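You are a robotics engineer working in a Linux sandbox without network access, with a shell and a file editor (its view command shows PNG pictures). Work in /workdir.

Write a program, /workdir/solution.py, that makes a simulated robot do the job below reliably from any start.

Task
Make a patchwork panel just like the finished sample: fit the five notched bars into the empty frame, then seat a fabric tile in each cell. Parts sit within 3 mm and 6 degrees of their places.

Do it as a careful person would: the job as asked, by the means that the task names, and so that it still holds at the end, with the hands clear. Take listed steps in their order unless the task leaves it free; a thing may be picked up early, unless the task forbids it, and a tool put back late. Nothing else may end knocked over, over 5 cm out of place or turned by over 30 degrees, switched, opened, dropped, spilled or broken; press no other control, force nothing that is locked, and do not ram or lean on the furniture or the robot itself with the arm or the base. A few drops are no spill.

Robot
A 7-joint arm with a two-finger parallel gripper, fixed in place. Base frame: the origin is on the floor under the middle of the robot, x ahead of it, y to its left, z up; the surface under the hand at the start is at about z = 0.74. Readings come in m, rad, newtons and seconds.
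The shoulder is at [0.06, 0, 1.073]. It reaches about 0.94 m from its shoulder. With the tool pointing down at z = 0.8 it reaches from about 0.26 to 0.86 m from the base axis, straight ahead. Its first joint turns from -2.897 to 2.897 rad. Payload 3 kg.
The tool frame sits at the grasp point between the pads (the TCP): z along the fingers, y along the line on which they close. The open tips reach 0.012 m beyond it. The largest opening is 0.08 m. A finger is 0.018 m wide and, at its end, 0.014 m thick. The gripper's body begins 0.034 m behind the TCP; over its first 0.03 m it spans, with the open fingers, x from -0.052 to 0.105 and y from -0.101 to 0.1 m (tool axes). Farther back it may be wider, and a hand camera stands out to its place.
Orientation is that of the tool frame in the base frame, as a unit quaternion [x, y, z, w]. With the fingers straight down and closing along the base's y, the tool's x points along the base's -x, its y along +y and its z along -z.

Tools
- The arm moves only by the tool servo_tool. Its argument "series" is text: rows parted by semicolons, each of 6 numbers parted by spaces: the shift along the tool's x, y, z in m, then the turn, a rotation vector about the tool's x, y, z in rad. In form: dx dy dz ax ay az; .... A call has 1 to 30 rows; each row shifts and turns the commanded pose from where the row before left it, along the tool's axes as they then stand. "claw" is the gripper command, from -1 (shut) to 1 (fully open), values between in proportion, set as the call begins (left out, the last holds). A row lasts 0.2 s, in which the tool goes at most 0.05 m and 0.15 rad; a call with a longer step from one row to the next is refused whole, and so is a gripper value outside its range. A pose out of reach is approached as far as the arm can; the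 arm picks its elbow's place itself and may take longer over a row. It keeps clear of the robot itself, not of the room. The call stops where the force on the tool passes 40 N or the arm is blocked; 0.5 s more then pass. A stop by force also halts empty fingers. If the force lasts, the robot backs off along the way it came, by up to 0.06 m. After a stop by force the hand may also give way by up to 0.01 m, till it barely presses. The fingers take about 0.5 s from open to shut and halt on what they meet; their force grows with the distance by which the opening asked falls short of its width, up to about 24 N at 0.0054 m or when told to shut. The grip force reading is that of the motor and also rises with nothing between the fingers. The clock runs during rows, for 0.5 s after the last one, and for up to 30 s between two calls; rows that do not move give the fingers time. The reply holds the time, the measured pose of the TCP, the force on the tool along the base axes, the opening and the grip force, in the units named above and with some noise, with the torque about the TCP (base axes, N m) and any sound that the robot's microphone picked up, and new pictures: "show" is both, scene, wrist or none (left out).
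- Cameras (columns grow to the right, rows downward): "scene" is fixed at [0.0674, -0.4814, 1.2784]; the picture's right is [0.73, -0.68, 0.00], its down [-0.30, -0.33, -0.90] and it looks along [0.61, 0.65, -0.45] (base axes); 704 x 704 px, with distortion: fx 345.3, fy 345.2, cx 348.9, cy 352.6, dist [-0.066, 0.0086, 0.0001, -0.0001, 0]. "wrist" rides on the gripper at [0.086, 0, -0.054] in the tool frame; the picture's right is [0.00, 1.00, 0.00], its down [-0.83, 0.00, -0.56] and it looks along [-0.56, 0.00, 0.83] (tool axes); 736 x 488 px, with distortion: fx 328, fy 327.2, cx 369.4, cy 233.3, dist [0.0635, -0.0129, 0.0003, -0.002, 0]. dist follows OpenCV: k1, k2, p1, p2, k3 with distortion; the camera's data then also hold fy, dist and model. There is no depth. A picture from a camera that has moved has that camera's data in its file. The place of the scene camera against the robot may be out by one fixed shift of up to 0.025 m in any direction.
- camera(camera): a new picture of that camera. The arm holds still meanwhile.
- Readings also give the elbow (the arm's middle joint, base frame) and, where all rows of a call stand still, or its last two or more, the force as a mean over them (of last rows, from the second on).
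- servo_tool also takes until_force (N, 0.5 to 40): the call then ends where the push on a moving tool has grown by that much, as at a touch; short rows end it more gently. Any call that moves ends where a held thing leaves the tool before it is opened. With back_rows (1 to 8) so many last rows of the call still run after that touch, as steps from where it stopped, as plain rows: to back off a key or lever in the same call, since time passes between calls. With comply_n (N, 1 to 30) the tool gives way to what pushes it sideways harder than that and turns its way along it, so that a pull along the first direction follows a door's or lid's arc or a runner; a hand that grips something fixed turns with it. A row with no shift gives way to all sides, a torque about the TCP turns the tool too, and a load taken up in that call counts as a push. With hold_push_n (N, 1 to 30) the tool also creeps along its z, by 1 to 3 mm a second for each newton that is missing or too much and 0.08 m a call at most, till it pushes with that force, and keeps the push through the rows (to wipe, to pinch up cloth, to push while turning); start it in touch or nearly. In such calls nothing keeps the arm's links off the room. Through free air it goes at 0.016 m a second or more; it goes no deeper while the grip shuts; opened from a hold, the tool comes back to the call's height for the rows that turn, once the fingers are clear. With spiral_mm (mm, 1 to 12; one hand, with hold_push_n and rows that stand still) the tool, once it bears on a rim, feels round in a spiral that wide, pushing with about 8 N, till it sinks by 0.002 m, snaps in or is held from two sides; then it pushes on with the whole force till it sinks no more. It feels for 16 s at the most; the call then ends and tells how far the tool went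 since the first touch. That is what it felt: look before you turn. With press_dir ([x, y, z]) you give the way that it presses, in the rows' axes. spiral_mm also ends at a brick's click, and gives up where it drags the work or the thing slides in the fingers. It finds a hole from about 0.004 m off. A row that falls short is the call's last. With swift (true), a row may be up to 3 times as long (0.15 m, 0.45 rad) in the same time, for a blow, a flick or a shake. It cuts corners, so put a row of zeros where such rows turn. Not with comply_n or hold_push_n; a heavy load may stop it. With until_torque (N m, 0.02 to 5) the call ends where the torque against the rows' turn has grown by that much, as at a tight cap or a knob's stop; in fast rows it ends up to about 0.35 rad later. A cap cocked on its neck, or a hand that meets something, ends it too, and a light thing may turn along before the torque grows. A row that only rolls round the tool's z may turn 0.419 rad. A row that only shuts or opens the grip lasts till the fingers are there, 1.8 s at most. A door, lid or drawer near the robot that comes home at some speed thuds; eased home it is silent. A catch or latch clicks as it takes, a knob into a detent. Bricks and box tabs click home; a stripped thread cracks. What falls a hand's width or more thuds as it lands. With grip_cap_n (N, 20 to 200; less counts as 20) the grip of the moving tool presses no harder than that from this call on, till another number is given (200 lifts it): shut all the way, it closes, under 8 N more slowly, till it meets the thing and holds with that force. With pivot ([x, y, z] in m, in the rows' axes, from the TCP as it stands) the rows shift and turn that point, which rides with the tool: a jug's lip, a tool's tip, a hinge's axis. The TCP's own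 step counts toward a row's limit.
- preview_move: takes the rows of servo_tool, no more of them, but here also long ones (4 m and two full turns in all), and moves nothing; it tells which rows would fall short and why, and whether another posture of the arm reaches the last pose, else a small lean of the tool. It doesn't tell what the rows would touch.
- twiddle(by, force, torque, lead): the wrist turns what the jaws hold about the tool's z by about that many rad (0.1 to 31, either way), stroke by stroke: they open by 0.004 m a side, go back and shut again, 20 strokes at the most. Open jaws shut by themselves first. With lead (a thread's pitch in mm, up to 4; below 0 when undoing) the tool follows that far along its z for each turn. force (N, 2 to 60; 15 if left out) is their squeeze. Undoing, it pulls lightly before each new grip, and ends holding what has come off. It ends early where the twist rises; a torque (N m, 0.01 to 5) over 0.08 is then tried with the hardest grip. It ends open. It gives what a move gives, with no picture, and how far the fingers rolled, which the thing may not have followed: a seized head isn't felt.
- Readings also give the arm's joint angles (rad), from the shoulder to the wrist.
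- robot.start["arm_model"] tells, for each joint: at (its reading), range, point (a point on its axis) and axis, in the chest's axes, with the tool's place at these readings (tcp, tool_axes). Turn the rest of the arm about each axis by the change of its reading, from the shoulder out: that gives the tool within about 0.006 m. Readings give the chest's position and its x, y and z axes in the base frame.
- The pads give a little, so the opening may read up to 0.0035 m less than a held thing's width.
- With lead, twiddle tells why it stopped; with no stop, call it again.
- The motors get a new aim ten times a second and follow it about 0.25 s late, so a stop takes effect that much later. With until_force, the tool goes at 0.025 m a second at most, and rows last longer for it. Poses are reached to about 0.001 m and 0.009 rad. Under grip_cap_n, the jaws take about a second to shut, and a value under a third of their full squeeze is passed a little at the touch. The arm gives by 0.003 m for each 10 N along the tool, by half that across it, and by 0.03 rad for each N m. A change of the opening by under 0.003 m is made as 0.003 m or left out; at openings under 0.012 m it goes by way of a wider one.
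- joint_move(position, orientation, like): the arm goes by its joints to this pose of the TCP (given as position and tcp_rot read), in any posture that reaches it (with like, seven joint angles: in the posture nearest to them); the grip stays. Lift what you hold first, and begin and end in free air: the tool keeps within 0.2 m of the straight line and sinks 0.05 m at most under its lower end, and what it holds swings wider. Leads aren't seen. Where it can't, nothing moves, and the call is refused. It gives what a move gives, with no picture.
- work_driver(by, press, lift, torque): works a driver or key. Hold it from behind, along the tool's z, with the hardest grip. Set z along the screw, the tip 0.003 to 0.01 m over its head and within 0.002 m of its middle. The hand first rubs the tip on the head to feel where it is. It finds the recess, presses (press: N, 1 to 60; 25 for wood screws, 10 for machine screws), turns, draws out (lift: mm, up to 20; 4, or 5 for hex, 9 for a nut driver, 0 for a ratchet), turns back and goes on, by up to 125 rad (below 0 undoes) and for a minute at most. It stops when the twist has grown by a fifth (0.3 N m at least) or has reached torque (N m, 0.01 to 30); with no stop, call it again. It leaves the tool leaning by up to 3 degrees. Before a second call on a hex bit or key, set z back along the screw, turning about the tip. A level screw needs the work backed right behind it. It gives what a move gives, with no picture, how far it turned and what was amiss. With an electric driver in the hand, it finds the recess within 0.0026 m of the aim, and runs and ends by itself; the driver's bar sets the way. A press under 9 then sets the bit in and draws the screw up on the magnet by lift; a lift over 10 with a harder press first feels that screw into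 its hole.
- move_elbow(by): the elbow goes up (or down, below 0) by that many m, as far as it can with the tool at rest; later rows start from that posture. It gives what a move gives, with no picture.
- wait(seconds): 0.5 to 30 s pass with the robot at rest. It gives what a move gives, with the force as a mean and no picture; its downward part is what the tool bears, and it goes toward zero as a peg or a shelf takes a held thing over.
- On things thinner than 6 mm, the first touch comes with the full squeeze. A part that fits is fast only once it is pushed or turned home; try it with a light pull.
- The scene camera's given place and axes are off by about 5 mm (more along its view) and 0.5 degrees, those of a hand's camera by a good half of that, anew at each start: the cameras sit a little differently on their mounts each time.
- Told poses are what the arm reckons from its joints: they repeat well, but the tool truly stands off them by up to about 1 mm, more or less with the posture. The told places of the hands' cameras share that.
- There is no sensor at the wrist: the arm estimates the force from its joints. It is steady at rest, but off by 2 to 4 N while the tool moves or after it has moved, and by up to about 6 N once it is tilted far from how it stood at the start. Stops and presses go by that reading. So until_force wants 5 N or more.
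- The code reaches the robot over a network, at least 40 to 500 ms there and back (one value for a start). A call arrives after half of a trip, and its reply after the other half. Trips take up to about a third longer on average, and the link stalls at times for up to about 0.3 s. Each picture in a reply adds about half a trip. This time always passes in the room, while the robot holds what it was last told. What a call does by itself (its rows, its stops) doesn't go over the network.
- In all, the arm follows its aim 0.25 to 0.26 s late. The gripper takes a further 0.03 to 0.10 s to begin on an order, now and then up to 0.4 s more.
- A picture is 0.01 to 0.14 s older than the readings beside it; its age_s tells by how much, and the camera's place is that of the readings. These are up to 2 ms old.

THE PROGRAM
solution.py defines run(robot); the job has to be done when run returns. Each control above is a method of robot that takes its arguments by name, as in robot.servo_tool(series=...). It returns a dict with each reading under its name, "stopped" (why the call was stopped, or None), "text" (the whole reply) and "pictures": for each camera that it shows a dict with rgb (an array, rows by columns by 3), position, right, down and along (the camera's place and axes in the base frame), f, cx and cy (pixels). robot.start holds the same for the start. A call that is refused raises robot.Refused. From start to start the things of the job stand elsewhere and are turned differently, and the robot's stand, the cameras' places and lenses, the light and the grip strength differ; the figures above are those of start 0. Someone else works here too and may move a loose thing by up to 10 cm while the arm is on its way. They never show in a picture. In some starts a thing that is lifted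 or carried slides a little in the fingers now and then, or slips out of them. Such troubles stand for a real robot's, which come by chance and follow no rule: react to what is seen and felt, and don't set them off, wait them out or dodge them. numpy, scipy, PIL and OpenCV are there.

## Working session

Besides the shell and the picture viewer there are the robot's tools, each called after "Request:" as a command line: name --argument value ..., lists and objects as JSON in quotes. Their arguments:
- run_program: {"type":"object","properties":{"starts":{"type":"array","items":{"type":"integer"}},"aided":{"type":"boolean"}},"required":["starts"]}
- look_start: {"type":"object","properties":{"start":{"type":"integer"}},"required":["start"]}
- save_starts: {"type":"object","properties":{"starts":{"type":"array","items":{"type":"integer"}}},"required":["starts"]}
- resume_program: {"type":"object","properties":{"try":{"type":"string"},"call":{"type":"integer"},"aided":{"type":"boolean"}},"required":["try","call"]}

Start 0 reads:
clock: 0.0
position: [0.3452, 0.44, 1.0411]
tcp_rot: [0.0, 1.0, -0.001, 0.0]
force: [0.0, 0.0, 0.0]
torque: [0.0, 0.0, 0.0]
gripper_width: 0.08
gripper_force: 0.0
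joint angles: [0.995, -0.035, 0.002, 2.192, 0.0, 0.986, 0.995]
elbow: [0.099, 0.0599, 1.3921]
chest position: [-0.0001, 0.0, 1.0729]
chest axes: [[1.0, 0.0, 0.0], [0.0, 1.0, 0.0], [0.0, 0.0, 1.0]]
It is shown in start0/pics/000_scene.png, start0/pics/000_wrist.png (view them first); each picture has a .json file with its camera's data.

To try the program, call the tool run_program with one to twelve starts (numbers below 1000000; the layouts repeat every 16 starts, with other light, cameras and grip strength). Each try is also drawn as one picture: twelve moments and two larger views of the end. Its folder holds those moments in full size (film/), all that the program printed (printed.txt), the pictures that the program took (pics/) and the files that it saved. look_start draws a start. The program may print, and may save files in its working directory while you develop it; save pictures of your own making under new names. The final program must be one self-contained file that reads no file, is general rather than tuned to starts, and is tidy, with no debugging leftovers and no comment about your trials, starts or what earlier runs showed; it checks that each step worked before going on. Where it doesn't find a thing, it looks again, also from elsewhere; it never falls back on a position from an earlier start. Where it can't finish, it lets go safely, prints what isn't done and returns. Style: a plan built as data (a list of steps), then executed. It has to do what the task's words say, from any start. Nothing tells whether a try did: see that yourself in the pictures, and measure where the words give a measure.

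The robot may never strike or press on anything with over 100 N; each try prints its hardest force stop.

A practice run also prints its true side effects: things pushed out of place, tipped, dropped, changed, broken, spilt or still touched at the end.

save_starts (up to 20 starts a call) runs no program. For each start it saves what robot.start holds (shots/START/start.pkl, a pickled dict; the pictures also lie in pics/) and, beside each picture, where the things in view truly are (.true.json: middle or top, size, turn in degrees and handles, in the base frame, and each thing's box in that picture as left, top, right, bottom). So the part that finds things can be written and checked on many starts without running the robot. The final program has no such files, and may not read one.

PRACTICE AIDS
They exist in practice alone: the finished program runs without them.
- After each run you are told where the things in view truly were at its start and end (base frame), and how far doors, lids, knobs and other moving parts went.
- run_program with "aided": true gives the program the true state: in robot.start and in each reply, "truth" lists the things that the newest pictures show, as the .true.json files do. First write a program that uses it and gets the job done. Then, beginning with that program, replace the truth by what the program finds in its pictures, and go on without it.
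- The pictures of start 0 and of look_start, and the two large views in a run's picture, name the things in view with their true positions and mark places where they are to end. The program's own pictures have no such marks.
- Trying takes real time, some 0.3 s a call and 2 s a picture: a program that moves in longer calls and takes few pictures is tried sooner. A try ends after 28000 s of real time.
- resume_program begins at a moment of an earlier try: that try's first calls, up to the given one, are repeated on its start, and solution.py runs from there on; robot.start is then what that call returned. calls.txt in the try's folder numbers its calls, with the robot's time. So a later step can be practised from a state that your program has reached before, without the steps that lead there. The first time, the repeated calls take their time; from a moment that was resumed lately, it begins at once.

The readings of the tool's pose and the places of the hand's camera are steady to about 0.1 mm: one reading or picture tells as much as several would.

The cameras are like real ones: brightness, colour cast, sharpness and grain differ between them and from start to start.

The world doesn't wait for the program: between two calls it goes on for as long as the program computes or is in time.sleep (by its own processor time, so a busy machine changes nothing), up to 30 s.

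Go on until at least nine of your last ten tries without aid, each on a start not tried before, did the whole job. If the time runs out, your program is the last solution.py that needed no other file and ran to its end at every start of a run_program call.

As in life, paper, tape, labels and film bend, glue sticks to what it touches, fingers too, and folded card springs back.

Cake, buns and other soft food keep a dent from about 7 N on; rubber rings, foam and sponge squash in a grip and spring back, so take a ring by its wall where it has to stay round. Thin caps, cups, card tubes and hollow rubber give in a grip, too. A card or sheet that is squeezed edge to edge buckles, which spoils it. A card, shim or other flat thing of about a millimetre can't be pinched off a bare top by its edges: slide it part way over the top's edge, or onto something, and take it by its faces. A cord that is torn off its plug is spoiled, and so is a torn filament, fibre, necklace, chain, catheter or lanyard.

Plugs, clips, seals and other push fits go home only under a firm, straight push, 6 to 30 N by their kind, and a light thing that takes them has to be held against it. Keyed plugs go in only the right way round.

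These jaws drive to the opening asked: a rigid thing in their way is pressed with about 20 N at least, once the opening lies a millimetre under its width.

```bash
cd /workdir; ls -laR . | head -50; cat start0/pics/*.json; nproc; free -g; python3 -c "import cv2, scipy, numpy; print(cv2.__version__, scipy.__version__, numpy.__version__)"; python3 --version
```

```text
.:
total 16
drwxr-xr-x  4 agent agent 4096 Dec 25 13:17 .
drwxr-xr-x 22 root  root  4096 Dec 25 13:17 ..
drwxr-xr-x  2 agent agent 4096 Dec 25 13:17 pics
drwxr-xr-x  3 agent agent 4096 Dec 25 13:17 start0

./pics:
total 8
drwxr-xr-x 2 agent agent 4096 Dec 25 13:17 .
drwxr-xr-x 4 agent agent 4096 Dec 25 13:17 ..

./start0:
total 12
drwxr-xr-x 3 agent agent 4096 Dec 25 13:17 .
drwxr-xr-x 4 agent agent 4096 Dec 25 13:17 ..
drwxr-xr-x 2 agent agent 4096 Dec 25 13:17 pics

./start0/pics:
total 1100
drwxr-xr-x 2 agent agent   4096 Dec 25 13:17 .
drwxr-xr-x 3 agent agent   4096 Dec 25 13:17 ..
-rw-r--r-- 1 agent agent    276 Jan  1  1970 000_scene.json
-rw-r--r-- 1 agent agent 598457 Jan  1  1970 000_scene.png
-rw-r--r-- 1 agent agent    272 Jan  1  1970 000_wrist.json
-rw-r--r-- 1 agent agent 504045 Jan  1  1970 000_wrist.png
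{"position": [0.0674, -0.4814, 1.2784], "right": [0.7305, -0.6829, 0.0], "down": [-0.3042, -0.3254, -0.8953], "along": [0.6114, 0.654, -0.4455], "f": 345.3, "cx": 348.9, "cy": 352.6, "fy": 345.2, "dist": [-0.066, 0.0086, 0.0001, -0.0001, 0], "model": "radial", "age_s": 0.066}{"position": [0.2589, 0.4402, 1.0941], "right": [-0.0, 1.0, -0.0029], "down": [0.8272, 0.0016, 0.5618], "along": [0.5618, -0.0025, -0.8272], "f": 328.0, "cx": 369.4, "cy": 233.3, "fy": 327.2, "dist": [0.0635, -0.0129, 0.0003, -0.002, 0], "model": "radial", "age_s": 0.044}2
               total        used        free      shared  buff/cache   available
Mem:               3           0           3           0           0           3
Swap:              0           0           0
4.12.0 1.16.1 2.3.5
Python 3.13.15
```

View /workdir/start0/pics/000_scene.png

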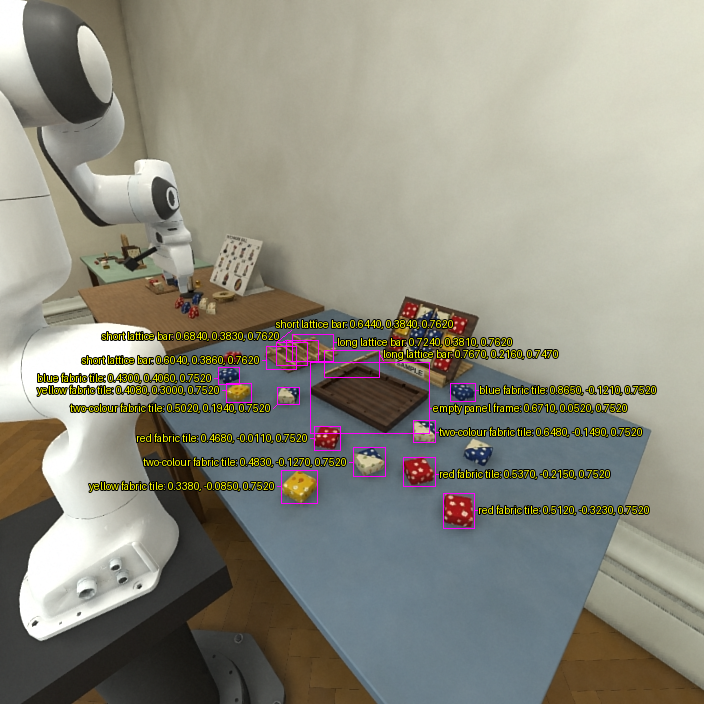

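View /workdir/start0/pics/000_wrist.png

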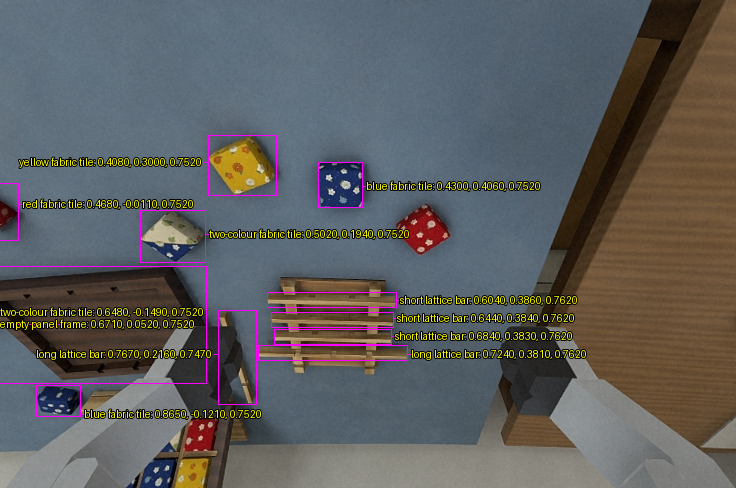

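Request:
save_starts --starts '[0,1,2,3,4,5,6,7,8,9,10,11,12,13,14,15]'

```text
shots/0: start.pkl, pics/000_scene.true.json, pics/000_wrist.true.json
shots/1: start.pkl, pics/000_scene.true.json, pics/000_wrist.true.json
shots/2: start.pkl, pics/000_scene.true.json, pics/000_wrist.true.json
shots/3: start.pkl, pics/000_scene.true.json, pics/000_wrist.true.json
shots/4: start.pkl, pics/000_scene.true.json, pics/000_wrist.true.json
shots/5: start.pkl, pics/000_scene.true.json, pics/000_wrist.true.json
shots/6: start.pkl, pics/000_scene.true.json, pics/000_wrist.true.json
shots/7: start.pkl, pics/000_scene.true.json, pics/000_wrist.true.json
shots/8: start.pkl, pics/000_scene.true.json, pics/000_wrist.true.json
shots/9: start.pkl, pics/000_scene.true.json, pics/000_wrist.true.json
shots/10: start.pkl, pics/000_scene.true.json, pics/000_wrist.true.json
shots/11: start.pkl, pics/000_scene.true.json, pics/000_wrist.true.json
shots/12: start.pkl, pics/000_scene.true.json, pics/000_wrist.true.json
shots/13: start.pkl, pics/000_scene.true.json, pics/000_wrist.true.json
shots/14: start.pkl, pics/000_scene.true.json, pics/000_wrist.true.json
shots/15: start.pkl, pics/000_scene.true.json, pics/000_wrist.true.json
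```

```bash
cd /workdir; ls -R shots/0; cat shots/0/pics/000_scene.true.json; echo; python3 -c "
import pickle
d=pickle.load(open('shots/0/start.pkl','rb'))
for k,v in d.items():
    if k=='pictures':
        for c,p in v.items():
            print(c,{a:(b if a!='rgb' else b.shape) for a,b in p.items()})
    else: print(k,repr(v))
"
```

```text
shots/0:
pics
start.pkl

shots/0/pics:
000_scene.json
000_scene.png
000_scene.true.json
000_wrist.json
000_wrist.png
000_wrist.true.json
{"time_s": 0.0, "things": [{"name": "empty panel frame", "centre": [0.671, 0.052, 0.752], "size": [0.257, 0.2, 0.024], "yaw": -84.0, "tilt": 0, "foot_top_z": [0.74, 0.764], "box": [310, 362, 429, 433]}, {"name": "long lattice bar", "centre": [0.767, 0.216, 0.747], "size": [0.236, 0.008, 0.014], "yaw": -1.0, "tilt": 0, "foot_top_z": [0.74, 0.754], "box": [324, 350, 379, 377]}, {"name": "long lattice bar", "centre": [0.724, 0.381, 0.762], "size": [0.236, 0.008, 0.014], "yaw": -92.0, "tilt": 0, "foot_top_z": [0.755, 0.769], "box": [292, 334, 333, 361]}, {"name": "short lattice bar", "centre": [0.684, 0.383, 0.762], "size": [0.179, 0.008, 0.014], "yaw": -92.0, "tilt": 180, "foot_top_z": [0.755, 0.769], "box": [286, 340, 318, 361]}, {"name": "short lattice bar", "centre": [0.644, 0.384, 0.762], "size": [0.179, 0.008, 0.014], "yaw": -92.0, "tilt": 180, "foot_top_z": [0.755, 0.769], "box": [276, 342, 307, 365]}, {"name": "short lattice bar", "centre": [0.604, 0.386, 0.762], "size": [0.179, 0.008, 0.014], "yaw": -92.0, "tilt": 180, "foot_top_z": [0.755, 0.769], "box": [266, 346, 296, 369]}, {"name": "red fabric tile", "centre": [0.512, -0.323, 0.752], "size": [0.048, 0.048, 0.025], "yaw": -147.0, "tilt": 0, "foot_top_z": [0.74, 0.765], "box": [443, 493, 474, 528]}, {"name": "two-colour fabric tile", "centre":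 [0.483, -0.127, 0.752], "size": [0.048, 0.048, 0.025], "yaw": 163.0, "tilt": 0, "foot_top_z": [0.74, 0.765], "box": [353, 447, 385, 476]}, {"name": "two-colour fabric tile", "centre": [0.648, -0.149, 0.752], "size": [0.048, 0.048, 0.025], "yaw": 127.0, "tilt": 0, "foot_top_z": [0.74, 0.765], "box": [413, 420, 435, 442]}, {"name": "red fabric tile", "centre": [0.537, -0.215, 0.752], "size": [0.048, 0.048, 0.025], "yaw": -29.0, "tilt": 0, "foot_top_z": [0.74, 0.765], "box": [403, 457, 435, 486]}, {"name": "yellow fabric tile", "centre": [0.408, 0.3, 0.752], "size": [0.048, 0.048, 0.025], "yaw": 22.0, "tilt": 0, "foot_top_z": [0.74, 0.765], "box": [226, 383, 251, 402]}, {"name": "blue fabric tile", "centre": [0.865, -0.121, 0.752], "size": [0.048, 0.048, 0.025], "yaw": -108.0, "tilt": 0, "foot_top_z": [0.74, 0.765], "box": [450, 383, 475, 401]}, {"name": "blue fabric tile", "centre": [0.43, 0.406, 0.752], "size": [0.048, 0.048, 0.025], "yaw": -1.0, "tilt": 0, "foot_top_z": [0.74, 0.765], "box": [218, 367, 239, 384]}, {"name": "yellow fabric tile", "centre": [0.338, -0.085, 0.752], "size": [0.048, 0.048, 0.025], "yaw": -165.0, "tilt": 0, "foot_top_z": [0.74, 0.765], "box": [281, 470, 317, 503]}, {"name": "red fabric tile", "centre": [0.468, -0.011, 0.752], "size": [0.048, 0.048, 0.025], "yaw": -57.0, "tilt": 0, "foot_top_z": [0.74, 0.765], "box": [314, 426, 340, 450]}, {"name": "two-colour fabric tile", "centre": [0.502, 0.194, 0.752], "size": [0.048, 0.048, 0.025], "yaw": 130.0, "tilt": 0, "foot_top_z": [0.74, 0.765], "box": [277, 387, 299, 404]}]}
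stopped None
text 'clock: 0.0\nposition: [0.3452, 0.44, 1.0411]\ntcp_rot: [0.0, 1.0, -0.001, 0.0]\nforce: [0.0, 0.0, 0.0]\ntorque: [0.0, 0.0, 0.0]\ngripper_width: 0.08\ngripper_force: 0.0\njoint angles: [0.995, -0.035, 0.002, 2.192, 0.0, 0.986, 0.995]\nelbow: [0.099, 0.0599, 1.3921]\nchest position: [-0.0001, 0.0, 1.0729]\nchest axes: [[1.0, 0.0, 0.0], [0.0, 1.0, 0.0], [0.0, 0.0, 1.0]]'
clock 0.0
position [0.3452, 0.44, 1.0411]
tcp_rot [0.0, 1.0, -0.001, 0.0]
force [0.0, 0.0, 0.0]
torque [0.0, 0.0, 0.0]
gripper_width 0.08
gripper_force 0.0
joint angles [0.995, -0.035, 0.002, 2.192, 0.0, 0.986, 0.995]
elbow [0.099, 0.0599, 1.3921]
chest position [-0.0001, 0.0, 1.0729]
chest axes [[1.0, 0.0, 0.0], [0.0, 1.0, 0.0], [0.0, 0.0, 1.0]]
scene {'position': array([ 0.0674, -0.4814,  1.2784]), 'right': array([ 0.7305, -0.6829,  0.    ]), 'down': array([-0.3042, -0.3254, -0.8953]), 'along': array([ 0.6114,  0.654 , -0.4455]), 'f': 345.3, 'cx': 348.9, 'cy': 352.6, 'fy': 345.2, 'dist': array([-0.066 ,  0.0086,  0.0001, -0.0001,  0.    ]), 'model': 'radial', 'age_s': 0.066, 'rgb': (704, 704, 3)}
wrist {'position': array([0.2589, 0.4402, 1.0941]), 'right': array([-0.    ,  1.    , -0.0029]), 'down': array([0.8272, 0.0016, 0.5618]), 'along': array([ 0.5618, -0.0025, -0.8272]), 'f': 328.0, 'cx': 369.4, 'cy': 233.3, 'fy': 327.2, 'dist': array([ 0.0635, -0.0129,  0.0003, -0.002 ,  0.    ]), 'model': 'radial', 'age_s': 0.044, 'rgb': (488, 736, 3)}
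arm_model {'at': [0.99397, -0.03578, 0.00192, 2.19283, -0.00052, 0.98629, 0.99536], 'range': [[-2.86234, 2.86234], [-1.72788, 1.72788], [-2.86234, 2.86234], [0.10472, 3.03687], [-2.86234, 2.86234], [-0.57596, 3.12414], [-3.64774, 2.07694]], 'point': [[0.06, 0.0, 0.0], [0.06, 0.0, 0.0], [0.0538, -0.0095, 0.3158], [0.0987, 0.0597, 0.3187], [0.2975, 0.3665, 0.175], [0.2975, 0.3665, 0.175], [0.3452, 0.4401, 0.0679]], 'axis': [[0.0, 0.0, 1.0], [-0.8382, 0.5453, 0.0], [-0.0195, -0.03, 0.9994], [-0.8392, 0.5438, -0.0001], [0.453, 0.6991, -0.5532], [-0.8394, 0.5436, -0.0005], [-0.0006, -0.0017, -1.0]], 'slides': [False, False, False, False, False, False, False], 'tcp': [0.3452, 0.44, -0.0321], 'tool_axes': [[-1.0, -0.0008, 0.0006], [-0.0008, 1.0, -0.0017], [-0.0006, -0.0017, -1.0]]}
```

```bash
cd /workdir; cat > summ.py <<'E'
import json,pickle,numpy as np
for s in range(16):
    d=pickle.load(open(f'shots/{s}/start.pkl','rb'))
    T={}
    for c in ('scene','wrist'):
        for t in json.load(open(f'shots/{s}/pics/000_{c}.true.json'))['things']:
            T[(t['name'],tuple(t['centre']))]=t
    print('START',s,d['position'],d['tcp_rot'],d['pictures']['scene']['position'],d['pictures']['scene']['along'],d['pictures']['scene']['f'],d['pictures']['wrist']['f'],d['pictures']['wrist']['rgb'].shape)
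    for t in sorted(T.values(),key=lambda t:t['name']):
        if 'tile' in t['name']: continue
        print('   ',t['name'],t['centre'],t['size'],t['yaw'],t['tilt'])
    tl=[t for t in T.values() if 'tile' in t['name']]
    print('    tiles',len(tl),set(tuple(t['size']) for t in tl),' '.join('%s(%.2f,%.2f)'%(t['name'][0],*t['centre'][:2]) for t in sorted(tl,key=lambda t:t['name'])))
E
python3 summ.py
python3 -c "
from PIL import Image
for k in range(4):
    im=Image.new('RGB',(1408,1408))
    for i in range(4):
        im.paste(Image.open(f'shots/{k*4+i}/pics/000_scene.png'),((i%2)*704,(i//2)*704))
    im.save(f'/tmp/m{k}.png')
"
```

```text
START 0 [0.3452, 0.44, 1.0411] [0.0, 1.0, -0.001, 0.0] [ 0.0674 -0.4814  1.2784] [ 0.6114  0.654  -0.4455] 345.3 328.0 (488, 736, 3)
    empty panel frame [0.671, 0.052, 0.752] [0.257, 0.2, 0.024] -84.0 0
    long lattice bar [0.767, 0.216, 0.747] [0.236, 0.008, 0.014] -1.0 0
    long lattice bar [0.724, 0.381, 0.762] [0.236, 0.008, 0.014] -92.0 0
    short lattice bar [0.684, 0.383, 0.762] [0.179, 0.008, 0.014] -92.0 180
    short lattice bar [0.644, 0.384, 0.762] [0.179, 0.008, 0.014] -92.0 180
    short lattice bar [0.604, 0.386, 0.762] [0.179, 0.008, 0.014] -92.0 180
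    tiles 10 {(0.048, 0.048, 0.025)} b(0.86,-0.12) b(0.43,0.41) r(0.51,-0.32) r(0.54,-0.21) r(0.47,-0.01) t(0.48,-0.13) t(0.65,-0.15) t(0.50,0.19) y(0.41,0.30) y(0.34,-0.09)
START 1 [0.4134, -0.2541, 1.0807] [0.0, 1.0, 0.001, 0.0] [ 0.0677 -0.4809  1.2793] [ 0.6175  0.6683 -0.4148] 312.9 328.0 (488, 736, 3)
    empty panel frame [0.634, 0.037, 0.752] [0.257, 0.2, 0.024] -92.0 0
    long lattice bar [0.795, 0.339, 0.751] [0.236, 0.008, 0.014] -149.0 2
    long lattice bar [0.675, 0.32, 0.762] [0.236, 0.008, 0.014] -90.0 0
    short lattice bar [0.635, 0.319, 0.762] [0.179, 0.008, 0.014] -90.0 180
    short lattice bar [0.595, 0.319, 0.762] [0.179, 0.008, 0.014] -90.0 180
    short lattice bar [0.555, 0.319, 0.762] [0.179, 0.008, 0.014] -90.0 180
    tiles 10 {(0.048, 0.048, 0.025)} b(0.47,-0.14) b(0.38,0.24) r(0.49,-0.37) r(0.90,-0.16) r(0.79,-0.11) t(0.70,-0.30) t(0.57,-0.26) t(0.72,-0.21) y(0.59,0.45) y(0.30,-0.14)
START 2 [0.2727, 0.3468, 1.014] [-0.001, 1.0, 0.0, 0.001] [ 0.3955 -0.6323  1.4292] [-0.1576  0.6202 -0.7684] 329.6 328.0 (488, 736, 3)
    empty panel frame [0.71, 0.17, 0.752] [0.257, 0.2, 0.024] -90.0 0
    long lattice bar [0.608, 0.325, 0.747] [0.236, 0.008, 0.014] 4.0 0
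    long lattice bar [0.566, 0.602, 0.747] [0.236, 0.008, 0.014] -7.0 0
    short lattice bar [0.723, 0.445, 0.762] [0.179, 0.008, 0.014] -95.0 180
    short lattice bar [0.684, 0.448, 0.762] [0.179, 0.008, 0.014] -95.0 180
    short lattice bar [0.644, 0.452, 0.762] [0.179, 0.008, 0.014] -95.0 180
    tiles 10 {(0.048, 0.048, 0.025)} b(0.44,0.06) b(0.55,0.09) r(0.65,-0.03) r(0.87,-0.12) r(0.78,-0.27) t(0.76,-0.14) t(0.61,-0.15) t(0.51,-0.07) y(0.54,0.42) y(0.59,-0.25)
START 3 [0.3976, 0.3436, 1.05] [0.0, 1.0, 0.0, 0.0] [ 0.4102 -0.6326  1.4309] [ 0.3575  0.6104 -0.7068] 361.3 328.0 (488, 736, 3)
    empty panel frame [0.663, 0.109, 0.752] [0.257, 0.2, 0.024] 0.0 0
    long lattice bar [0.725, 0.366, 0.762] [0.236, 0.008, 0.014] -85.0 0
    long lattice bar [0.768, 0.379, 0.747] [0.236, 0.008, 0.014] 104.0 0
    short lattice bar [0.645, 0.36, 0.762] [0.179, 0.008, 0.014] -85.0 180
    short lattice bar [0.605, 0.357, 0.762] [0.179, 0.008, 0.014] -85.0 180
    short lattice bar [0.566, 0.354, 0.762] [0.179, 0.008, 0.014] -85.0 180
    tiles 10 {(0.048, 0.048, 0.025)} b(0.80,-0.38) b(0.52,0.53) r(0.67,-0.10) r(0.84,-0.22) r(0.45,-0.25) t(0.47,-0.07) t(0.72,-0.18) t(0.56,-0.06) y(0.48,0.20) y(0.74,-0.29)
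START 4 [0.4291, -0.2249, 1.0416] [0.0, 1.0, 0.0, -0.001] [0.0709 0.6342 1.2796] [ 0.7312 -0.5512 -0.4019] 325.2 328.0 (488, 736, 3)
    empty panel frame [0.66, 0.02, 0.752] [0.257, 0.2, 0.024] -90.0 0
    long lattice bar [0.794, 0.319, 0.762] [0.236, 0.008, 0.014] -98.0 0
    long lattice bar [0.86, 0.335, 0.747] [0.236, 0.008, 0.014] 64.0 0
    short lattice bar [0.715, 0.33, 0.762] [0.179, 0.008, 0.014] -98.0 180
    short lattice bar [0.676, 0.336, 0.762] [0.179, 0.008, 0.014] -98.0 180
    short lattice bar [0.636, 0.342, 0.762] [0.179, 0.008, 0.014] -98.0 180
    tiles 10 {(0.048, 0.048, 0.025)} b(0.49,0.01) b(0.57,0.51) r(0.36,-0.21) r(0.54,-0.37) r(0.62,-0.16) t(0.82,-0.42) t(0.66,-0.35) t(0.64,-0.26) y(0.42,0.24) y(0.44,-0.15)
START 5 [0.4896, -0.0557, 1.007] [0.001, 1.0, 0.001, 0.001] [0.2337 0.6344 1.2715] [ 0.4825 -0.5446 -0.686 ] 307.1 328.0 (488, 736, 3)
    empty panel frame [0.664, 0.088, 0.752] [0.257, 0.2, 0.024] -96.0 0
    long lattice bar [0.817, 0.423, 0.747] [0.236, 0.008, 0.014] 100.0 0
    long lattice bar [0.697, 0.356, 0.762] [0.236, 0.008, 0.014] -116.0 0
    short lattice bar [0.661, 0.374, 0.762] [0.179, 0.008, 0.014] -116.0 180
    short lattice bar [0.625, 0.392, 0.762] [0.179, 0.008, 0.014] -116.0 180
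    short lattice bar [0.589, 0.41, 0.762] [0.179, 0.008, 0.014] -116.0 180
    tiles 10 {(0.048, 0.048, 0.025)} b(0.67,-0.43) b(0.45,0.05) r(0.69,-0.19) r(0.60,-0.30) r(0.47,-0.10) t(0.84,-0.25) t(0.76,-0.13) t(0.46,-0.31) y(0.49,0.41) y(0.30,-0.22)
START 6 [0.3413, 0.4417, 1.0391] [0.0, 1.0, 0.0, 0.0] [ 0.4094 -0.4827  1.4305] [ 0.3307  0.6085 -0.7214] 378.8 328.0 (488, 736, 3)
    empty panel frame [0.566, 0.033, 0.752] [0.257, 0.2, 0.024] 176.0 0
    long lattice bar [0.859, 0.367, 0.747] [0.236, 0.008, 0.014] -74.0 0
    long lattice bar [0.758, 0.367, 0.762] [0.236, 0.008, 0.014] -104.0 0
    short lattice bar [0.719, 0.376, 0.762] [0.179, 0.008, 0.014] -104.0 180
    short lattice bar [0.681, 0.386, 0.762] [0.179, 0.008, 0.014] -104.0 180
    short lattice bar [0.642, 0.396, 0.762] [0.179, 0.008, 0.014] -104.0 180
    tiles 10 {(0.048, 0.048, 0.025)} b(0.85,-0.21) b(0.68,0.54) r(0.49,-0.26) r(0.67,-0.38) r(0.50,-0.15) t(0.66,-0.14) t(0.57,-0.33) t(0.68,-0.22) y(0.77,0.09) y(0.70,-0.30)
START 7 [0.494, -0.0126, 1.0002] [0.001, 1.0, 0.0, 0.0] [ 0.0625 -0.6258  1.2825] [ 0.4383  0.8477 -0.2988] 318.0 328.0 (488, 736, 3)
    empty panel frame [0.634, 0.091, 0.752] [0.257, 0.2, 0.024] 90.0 0
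    long lattice bar [0.809, 0.472, 0.747] [0.236, 0.008, 0.014] 91.0 0
    long lattice bar [0.697, 0.436, 0.762] [0.236, 0.008, 0.014] -115.0 0
    short lattice bar [0.661, 0.453, 0.762] [0.179, 0.008, 0.014] -115.0 180
    short lattice bar [0.624, 0.469, 0.762] [0.179, 0.008, 0.014] -115.0 180
    short lattice bar [0.588, 0.486, 0.762] [0.179, 0.008, 0.014] -115.0 180
    tiles 10 {(0.048, 0.048, 0.025)} b(0.57,-0.13) b(0.87,0.26) r(0.43,0.01) r(0.79,-0.08) r(0.34,-0.20) t(0.68,-0.11) t(0.44,0.14) t(0.46,-0.26) y(0.32,0.32) y(0.60,-0.24)
START 8 [0.3893, -0.1824, 1.0782] [-0.001, 1.0, 0.0, -0.001] [0.0643 0.6313 1.435 ] [ 0.5028 -0.6545 -0.5647] 376.8 328.0 (488, 736, 3)
    empty panel frame [0.634, -0.057, 0.752] [0.257, 0.2, 0.024] -91.0 0
    long lattice bar [0.826, 0.26, 0.747] [0.236, 0.008, 0.014] -89.0 0
    long lattice bar [0.719, 0.207, 0.762] [0.236, 0.008, 0.014] -88.0 0
    short lattice bar [0.679, 0.205, 0.762] [0.179, 0.008, 0.014] -88.0 180
    short lattice bar [0.639, 0.204, 0.762] [0.179, 0.008, 0.014] -88.0 180
    short lattice bar [0.599, 0.202, 0.762] [0.179, 0.008, 0.014] -88.0 180
    tiles 10 {(0.048, 0.048, 0.025)} b(0.90,-0.24) b(0.48,0.35) r(0.41,-0.39) r(0.64,-0.32) r(0.56,-0.39) t(0.77,-0.43) t(0.41,-0.11) t(0.39,-0.20) y(0.42,0.17) y(0.75,-0.28)
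START 9 [0.415, 0.0398, 1.0199] [0.001, 1.0, 0.0, 0.0] [ 0.068  -0.4859  1.2741] [ 0.6339  0.4936 -0.5954] 397.3 328.0 (488, 736, 3)
    empty panel frame [0.681, -0.055, 0.752] [0.257, 0.2, 0.024] -7.0 0
    long lattice bar [0.834, 0.212, 0.762] [0.236, 0.008, 0.014] -97.0 0
    long lattice bar [0.899, 0.249, 0.747] [0.236, 0.008, 0.014] -88.0 0
    short lattice bar [0.755, 0.221, 0.762] [0.179, 0.008, 0.014] -97.0 180
    short lattice bar [0.715, 0.226, 0.762] [0.179, 0.008, 0.014] -97.0 180
    short lattice bar [0.676, 0.231, 0.762] [0.179, 0.008, 0.014] -97.0 180
    tiles 10 {(0.048, 0.048, 0.025)} b(0.47,-0.09) b(0.34,0.21) r(0.81,-0.25) r(0.44,-0.16) r(0.75,-0.36) t(0.71,-0.23) t(0.43,-0.39) t(0.62,-0.26) y(0.59,0.38) y(0.66,-0.37)
START 10 [0.391, -0.2841, 1.0433] [-0.001, 1.0, 0.001, 0.0] [0.0703 0.4847 1.2781] [ 0.7097 -0.5377 -0.4551] 389.6 328.0 (488, 736, 3)
    empty panel frame [0.675, -0.016, 0.752] [0.257, 0.2, 0.024] -175.0 0
    long lattice bar [0.867, 0.306, 0.762] [0.236, 0.008, 0.014] -100.0 0
    long lattice bar [0.828, 0.314, 0.762] [0.236, 0.008, 0.014] -100.0 0
    short lattice bar [0.789, 0.321, 0.762] [0.179, 0.008, 0.014] -100.0 180
    short lattice bar [0.749, 0.328, 0.762] [0.179, 0.008, 0.014] -100.0 180
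    short lattice bar [0.71, 0.335, 0.762] [0.179, 0.008, 0.014] -100.0 180
    tiles 10 {(0.048, 0.048, 0.025)} b(0.62,-0.42) b(0.62,0.52) r(0.44,0.10) r(0.52,-0.23) r(0.49,-0.39) t(0.35,-0.26) t(0.87,-0.25) t(0.78,-0.22) y(0.45,0.32) y(0.69,-0.19)
START 11 [0.4758, -0.0955, 1.0403] [0.0, 1.0, 0.0, 0.0] [0.2373 0.635  1.2741] [ 0.6071 -0.527  -0.5947] 331.4 328.0 (488, 736, 3)
    empty panel frame [0.673, 0.105, 0.752] [0.257, 0.2, 0.024] 15.0 0
    long lattice bar [0.849, 0.364, 0.747] [0.236, 0.008, 0.014] -125.0 0
    long lattice bar [0.433, 0.26, 0.747] [0.236, 0.008, 0.014] 1.0 0
    short lattice bar [0.691, 0.37, 0.762] [0.179, 0.008, 0.014] -90.0 180
    short lattice bar [0.651, 0.37, 0.762] [0.179, 0.008, 0.014] -90.0 180
    short lattice bar [0.611, 0.37, 0.762] [0.179, 0.008, 0.014] -90.0 180
    tiles 10 {(0.048, 0.048, 0.025)} b(0.64,-0.14) b(0.42,0.19) r(0.44,-0.07) r(0.71,-0.17) r(0.60,-0.25) t(0.79,-0.21) t(0.70,-0.42) t(0.86,-0.30) y(0.45,0.32) y(0.44,-0.24)
START 12 [0.3959, -0.2805, 1.0115] [0.0, 1.0, 0.0, 0.0] [0.0672 0.4851 1.2739] [ 0.6033 -0.522  -0.603 ] 368.7 328.0 (488, 736, 3)
    empty panel frame [0.477, 0.027, 0.752] [0.257, 0.2, 0.024] 57.0 0
    long lattice bar [0.765, 0.326, 0.762] [0.236, 0.008, 0.014] -84.0 0
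    long lattice bar [0.725, 0.322, 0.762] [0.236, 0.008, 0.014] -84.0 0
    short lattice bar [0.686, 0.318, 0.762] [0.179, 0.008, 0.014] -84.0 180
    short lattice bar [0.646, 0.313, 0.762] [0.179, 0.008, 0.014] -84.0 180
    short lattice bar [0.606, 0.309, 0.762] [0.179, 0.008, 0.014] -84.0 180
    tiles 10 {(0.048, 0.048, 0.025)} b(0.38,-0.20) b(0.57,0.47) r(0.69,-0.02) r(0.76,-0.44) r(0.78,-0.14) t(0.67,-0.35) t(0.48,-0.18) t(0.47,-0.34) y(0.47,0.28) y(0.86,-0.26)
START 13 [0.3799, -0.2408, 1.0815] [0.0, 1.0, 0.001, -0.001] [ 0.0694 -0.4845  1.2769] [ 0.6769  0.5441 -0.4958] 362.5 328.0 (488, 736, 3)
    empty panel frame [0.628, 0.029, 0.752] [0.257, 0.2, 0.024] 162.0 0
    long lattice bar [0.74, 0.322, 0.762] [0.236, 0.008, 0.014] -85.0 0
    long lattice bar [0.7, 0.318, 0.762] [0.236, 0.008, 0.014] -85.0 0
    short lattice bar [0.661, 0.315, 0.762] [0.179, 0.008, 0.014] -85.0 180
    short lattice bar [0.621, 0.312, 0.762] [0.179, 0.008, 0.014] -85.0 180
    short lattice bar [0.581, 0.308, 0.762] [0.179, 0.008, 0.014] -85.0 180
    tiles 10 {(0.048, 0.048, 0.025)} b(0.69,-0.40) b(0.60,0.48) r(0.78,-0.23) r(0.69,-0.30) r(0.61,-0.35) t(0.66,-0.17) t(0.57,-0.21) t(0.61,-0.28) y(0.39,0.38) y(0.41,-0.35)
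START 14 [0.4365, 0.2305, 1.0344] [0.0, 1.0, 0.0, 0.0] [ 0.0691 -0.4857  1.2754] [ 0.6681  0.501  -0.5501] 387.1 328.0 (488, 736, 3)
    empty panel frame [0.724, -0.065, 0.752] [0.257, 0.2, 0.024] -90.0 0
    long lattice bar [0.723, 0.239, 0.762] [0.236, 0.008, 0.014] -86.0 0
    long lattice bar [0.684, 0.236, 0.762] [0.236, 0.008, 0.014] -86.0 0
    short lattice bar [0.644, 0.233, 0.762] [0.179, 0.008, 0.014] -86.0 180
    short lattice bar [0.604, 0.23, 0.762] [0.179, 0.008, 0.014] -86.0 180
    short lattice bar [0.564, 0.227, 0.762] [0.179, 0.008, 0.014] -86.0 180
    tiles 10 {(0.048, 0.048, 0.025)} b(0.57,-0.37) b(0.91,0.11) r(0.68,-0.30) r(0.40,-0.19) r(0.50,-0.16) t(0.82,-0.35) t(0.67,-0.46) t(0.49,-0.25) y(0.61,0.37) y(0.57,-0.50)
START 15 [0.4211, -0.202, 1.0762] [0.001, 1.0, 0.0, 0.0] [ 0.4006 -0.628   1.2728] [ 0.0199  0.7683 -0.6397] 318.9 328.0 (488, 736, 3)
    empty panel frame [0.739, 0.045, 0.752] [0.257, 0.2, 0.024] -74.0 0
    long lattice bar [0.597, 0.436, 0.747] [0.236, 0.008, 0.014] -104.0 0
    long lattice bar [0.577, 0.136, 0.747] [0.236, 0.008, 0.014] 96.0 0
    short lattice bar [0.842, 0.326, 0.762] [0.179, 0.008, 0.014] -118.0 180
    short lattice bar [0.806, 0.345, 0.762] [0.179, 0.008, 0.014] -118.0 180
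    short lattice bar [0.771, 0.363, 0.762] [0.179, 0.008, 0.014] -118.0 180
    tiles 10 {(0.048, 0.048, 0.025)} b(0.40,-0.23) b(0.51,0.04) r(0.56,-0.20) r(0.55,-0.05) r(0.60,-0.42) t(0.76,-0.16) t(0.41,-0.09) t(0.76,-0.30) y(0.40,0.03) y(0.72,-0.40)
```

View /tmp/m0.png

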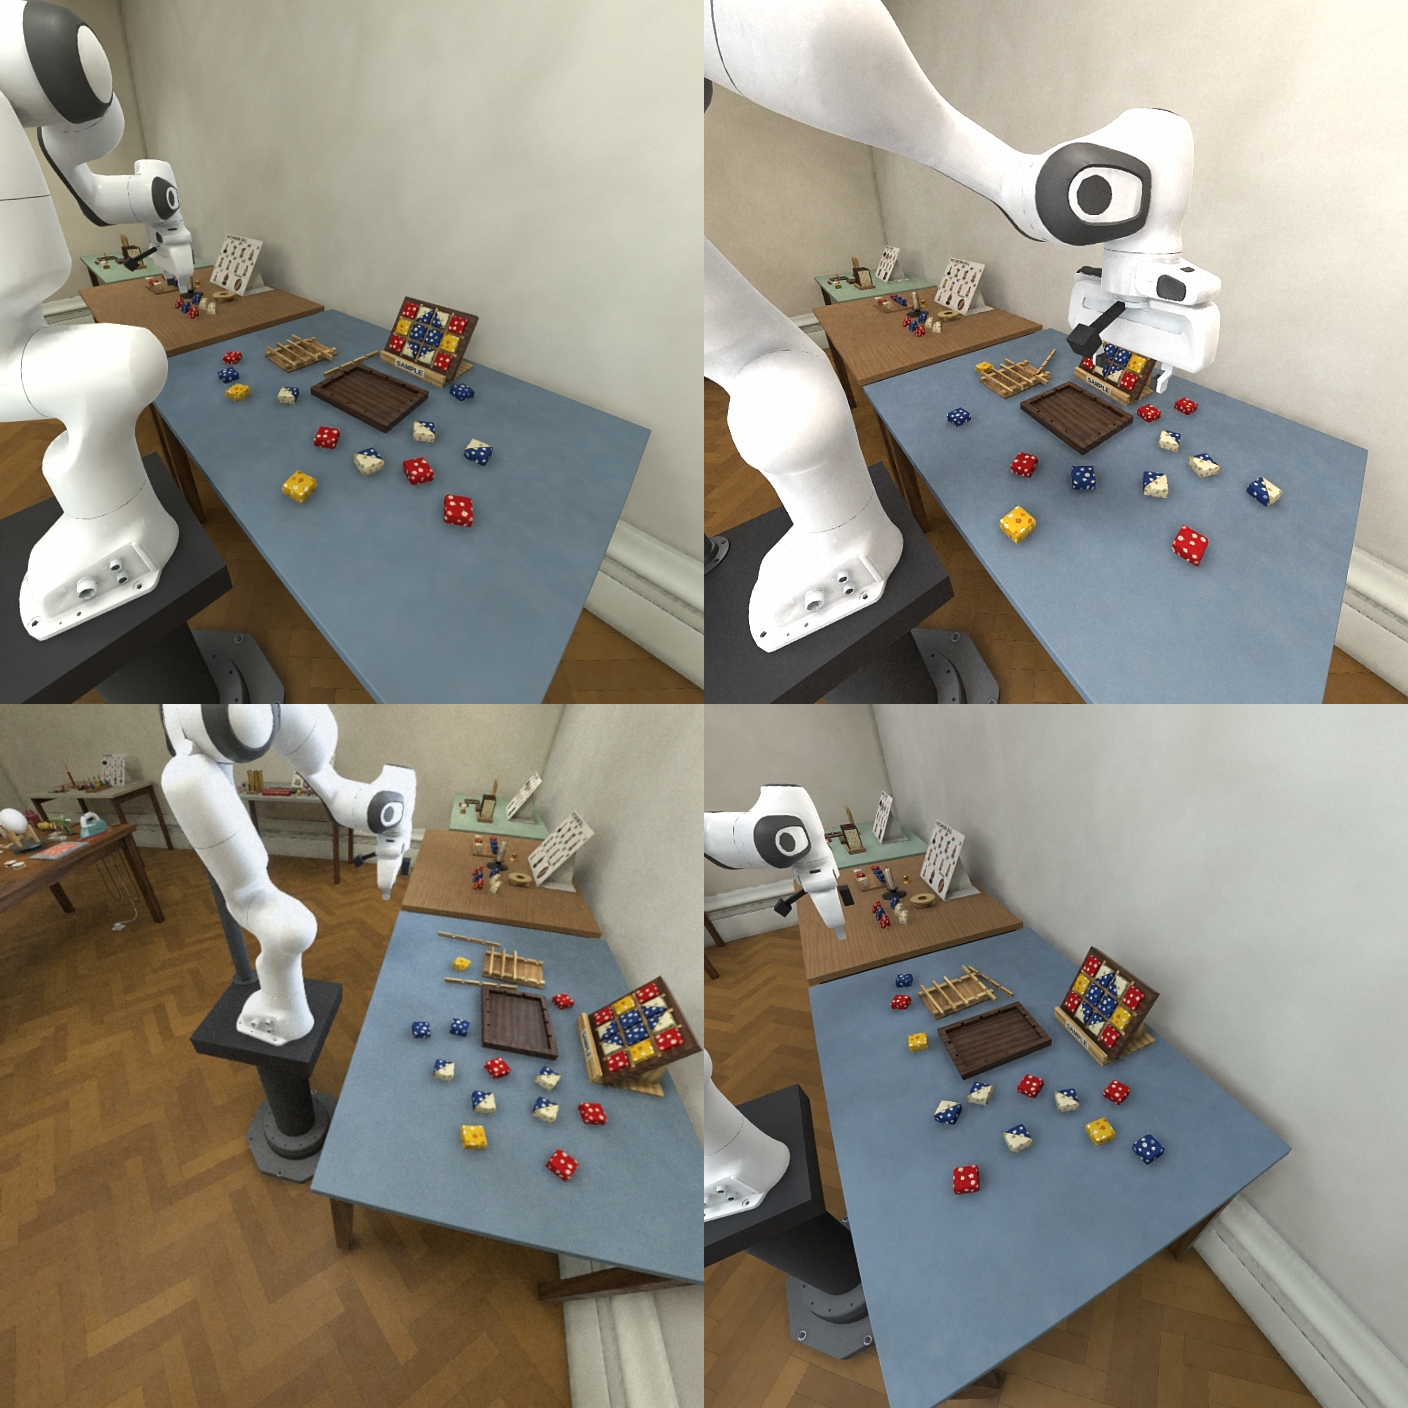

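```bash
cd /workdir; cat > crop.py <<'E'
import json,pickle,numpy as np,cv2
ims=[]
for s in range(16):
    d=pickle.load(open(f'shots/{s}/start.pkl','rb'))
    p=d['pictures']['scene']
    R=np.array([p['right'],p['down'],p['along']])
    xs=np.arange(1.15,0.15,-0.002); ys=np.arange(0.8,-0.7,-0.002)
    X,Y=np.meshgrid(xs,ys,indexing='ij')
    P=np.stack([X,Y,0*X+0.755],-1)-p['position']
    C=P@R.T
    x=C[...,0]/C[...,2];y=C[...,1]/C[...,2];r2=x*x+y*y
    k=1+p['dist'][0]*r2+p['dist'][1]*r2*r2
    u=p['f']*x*k+p['cx'];v=p['fy']*y*k+p['cy']
    im=cv2.remap(p['rgb'],u.astype('f4'),v.astype('f4'),cv2.INTER_CUBIC)
    cv2.putText(im,str(s),(10,30),0,1,(255,0,255),2)
    ims.append(im)
for k in range(3):
    a=ims[k*6:k*6+6]
    while len(a)<6:a.append(a[0]*0)
    m=np.vstack([np.hstack(a[i*2:i*2+2]) for i in range(3)])
    cv2.imwrite(f'/tmp/o{k}.png',m[...,::-1])
E
python3 crop.py
```

```text
(no output)
```

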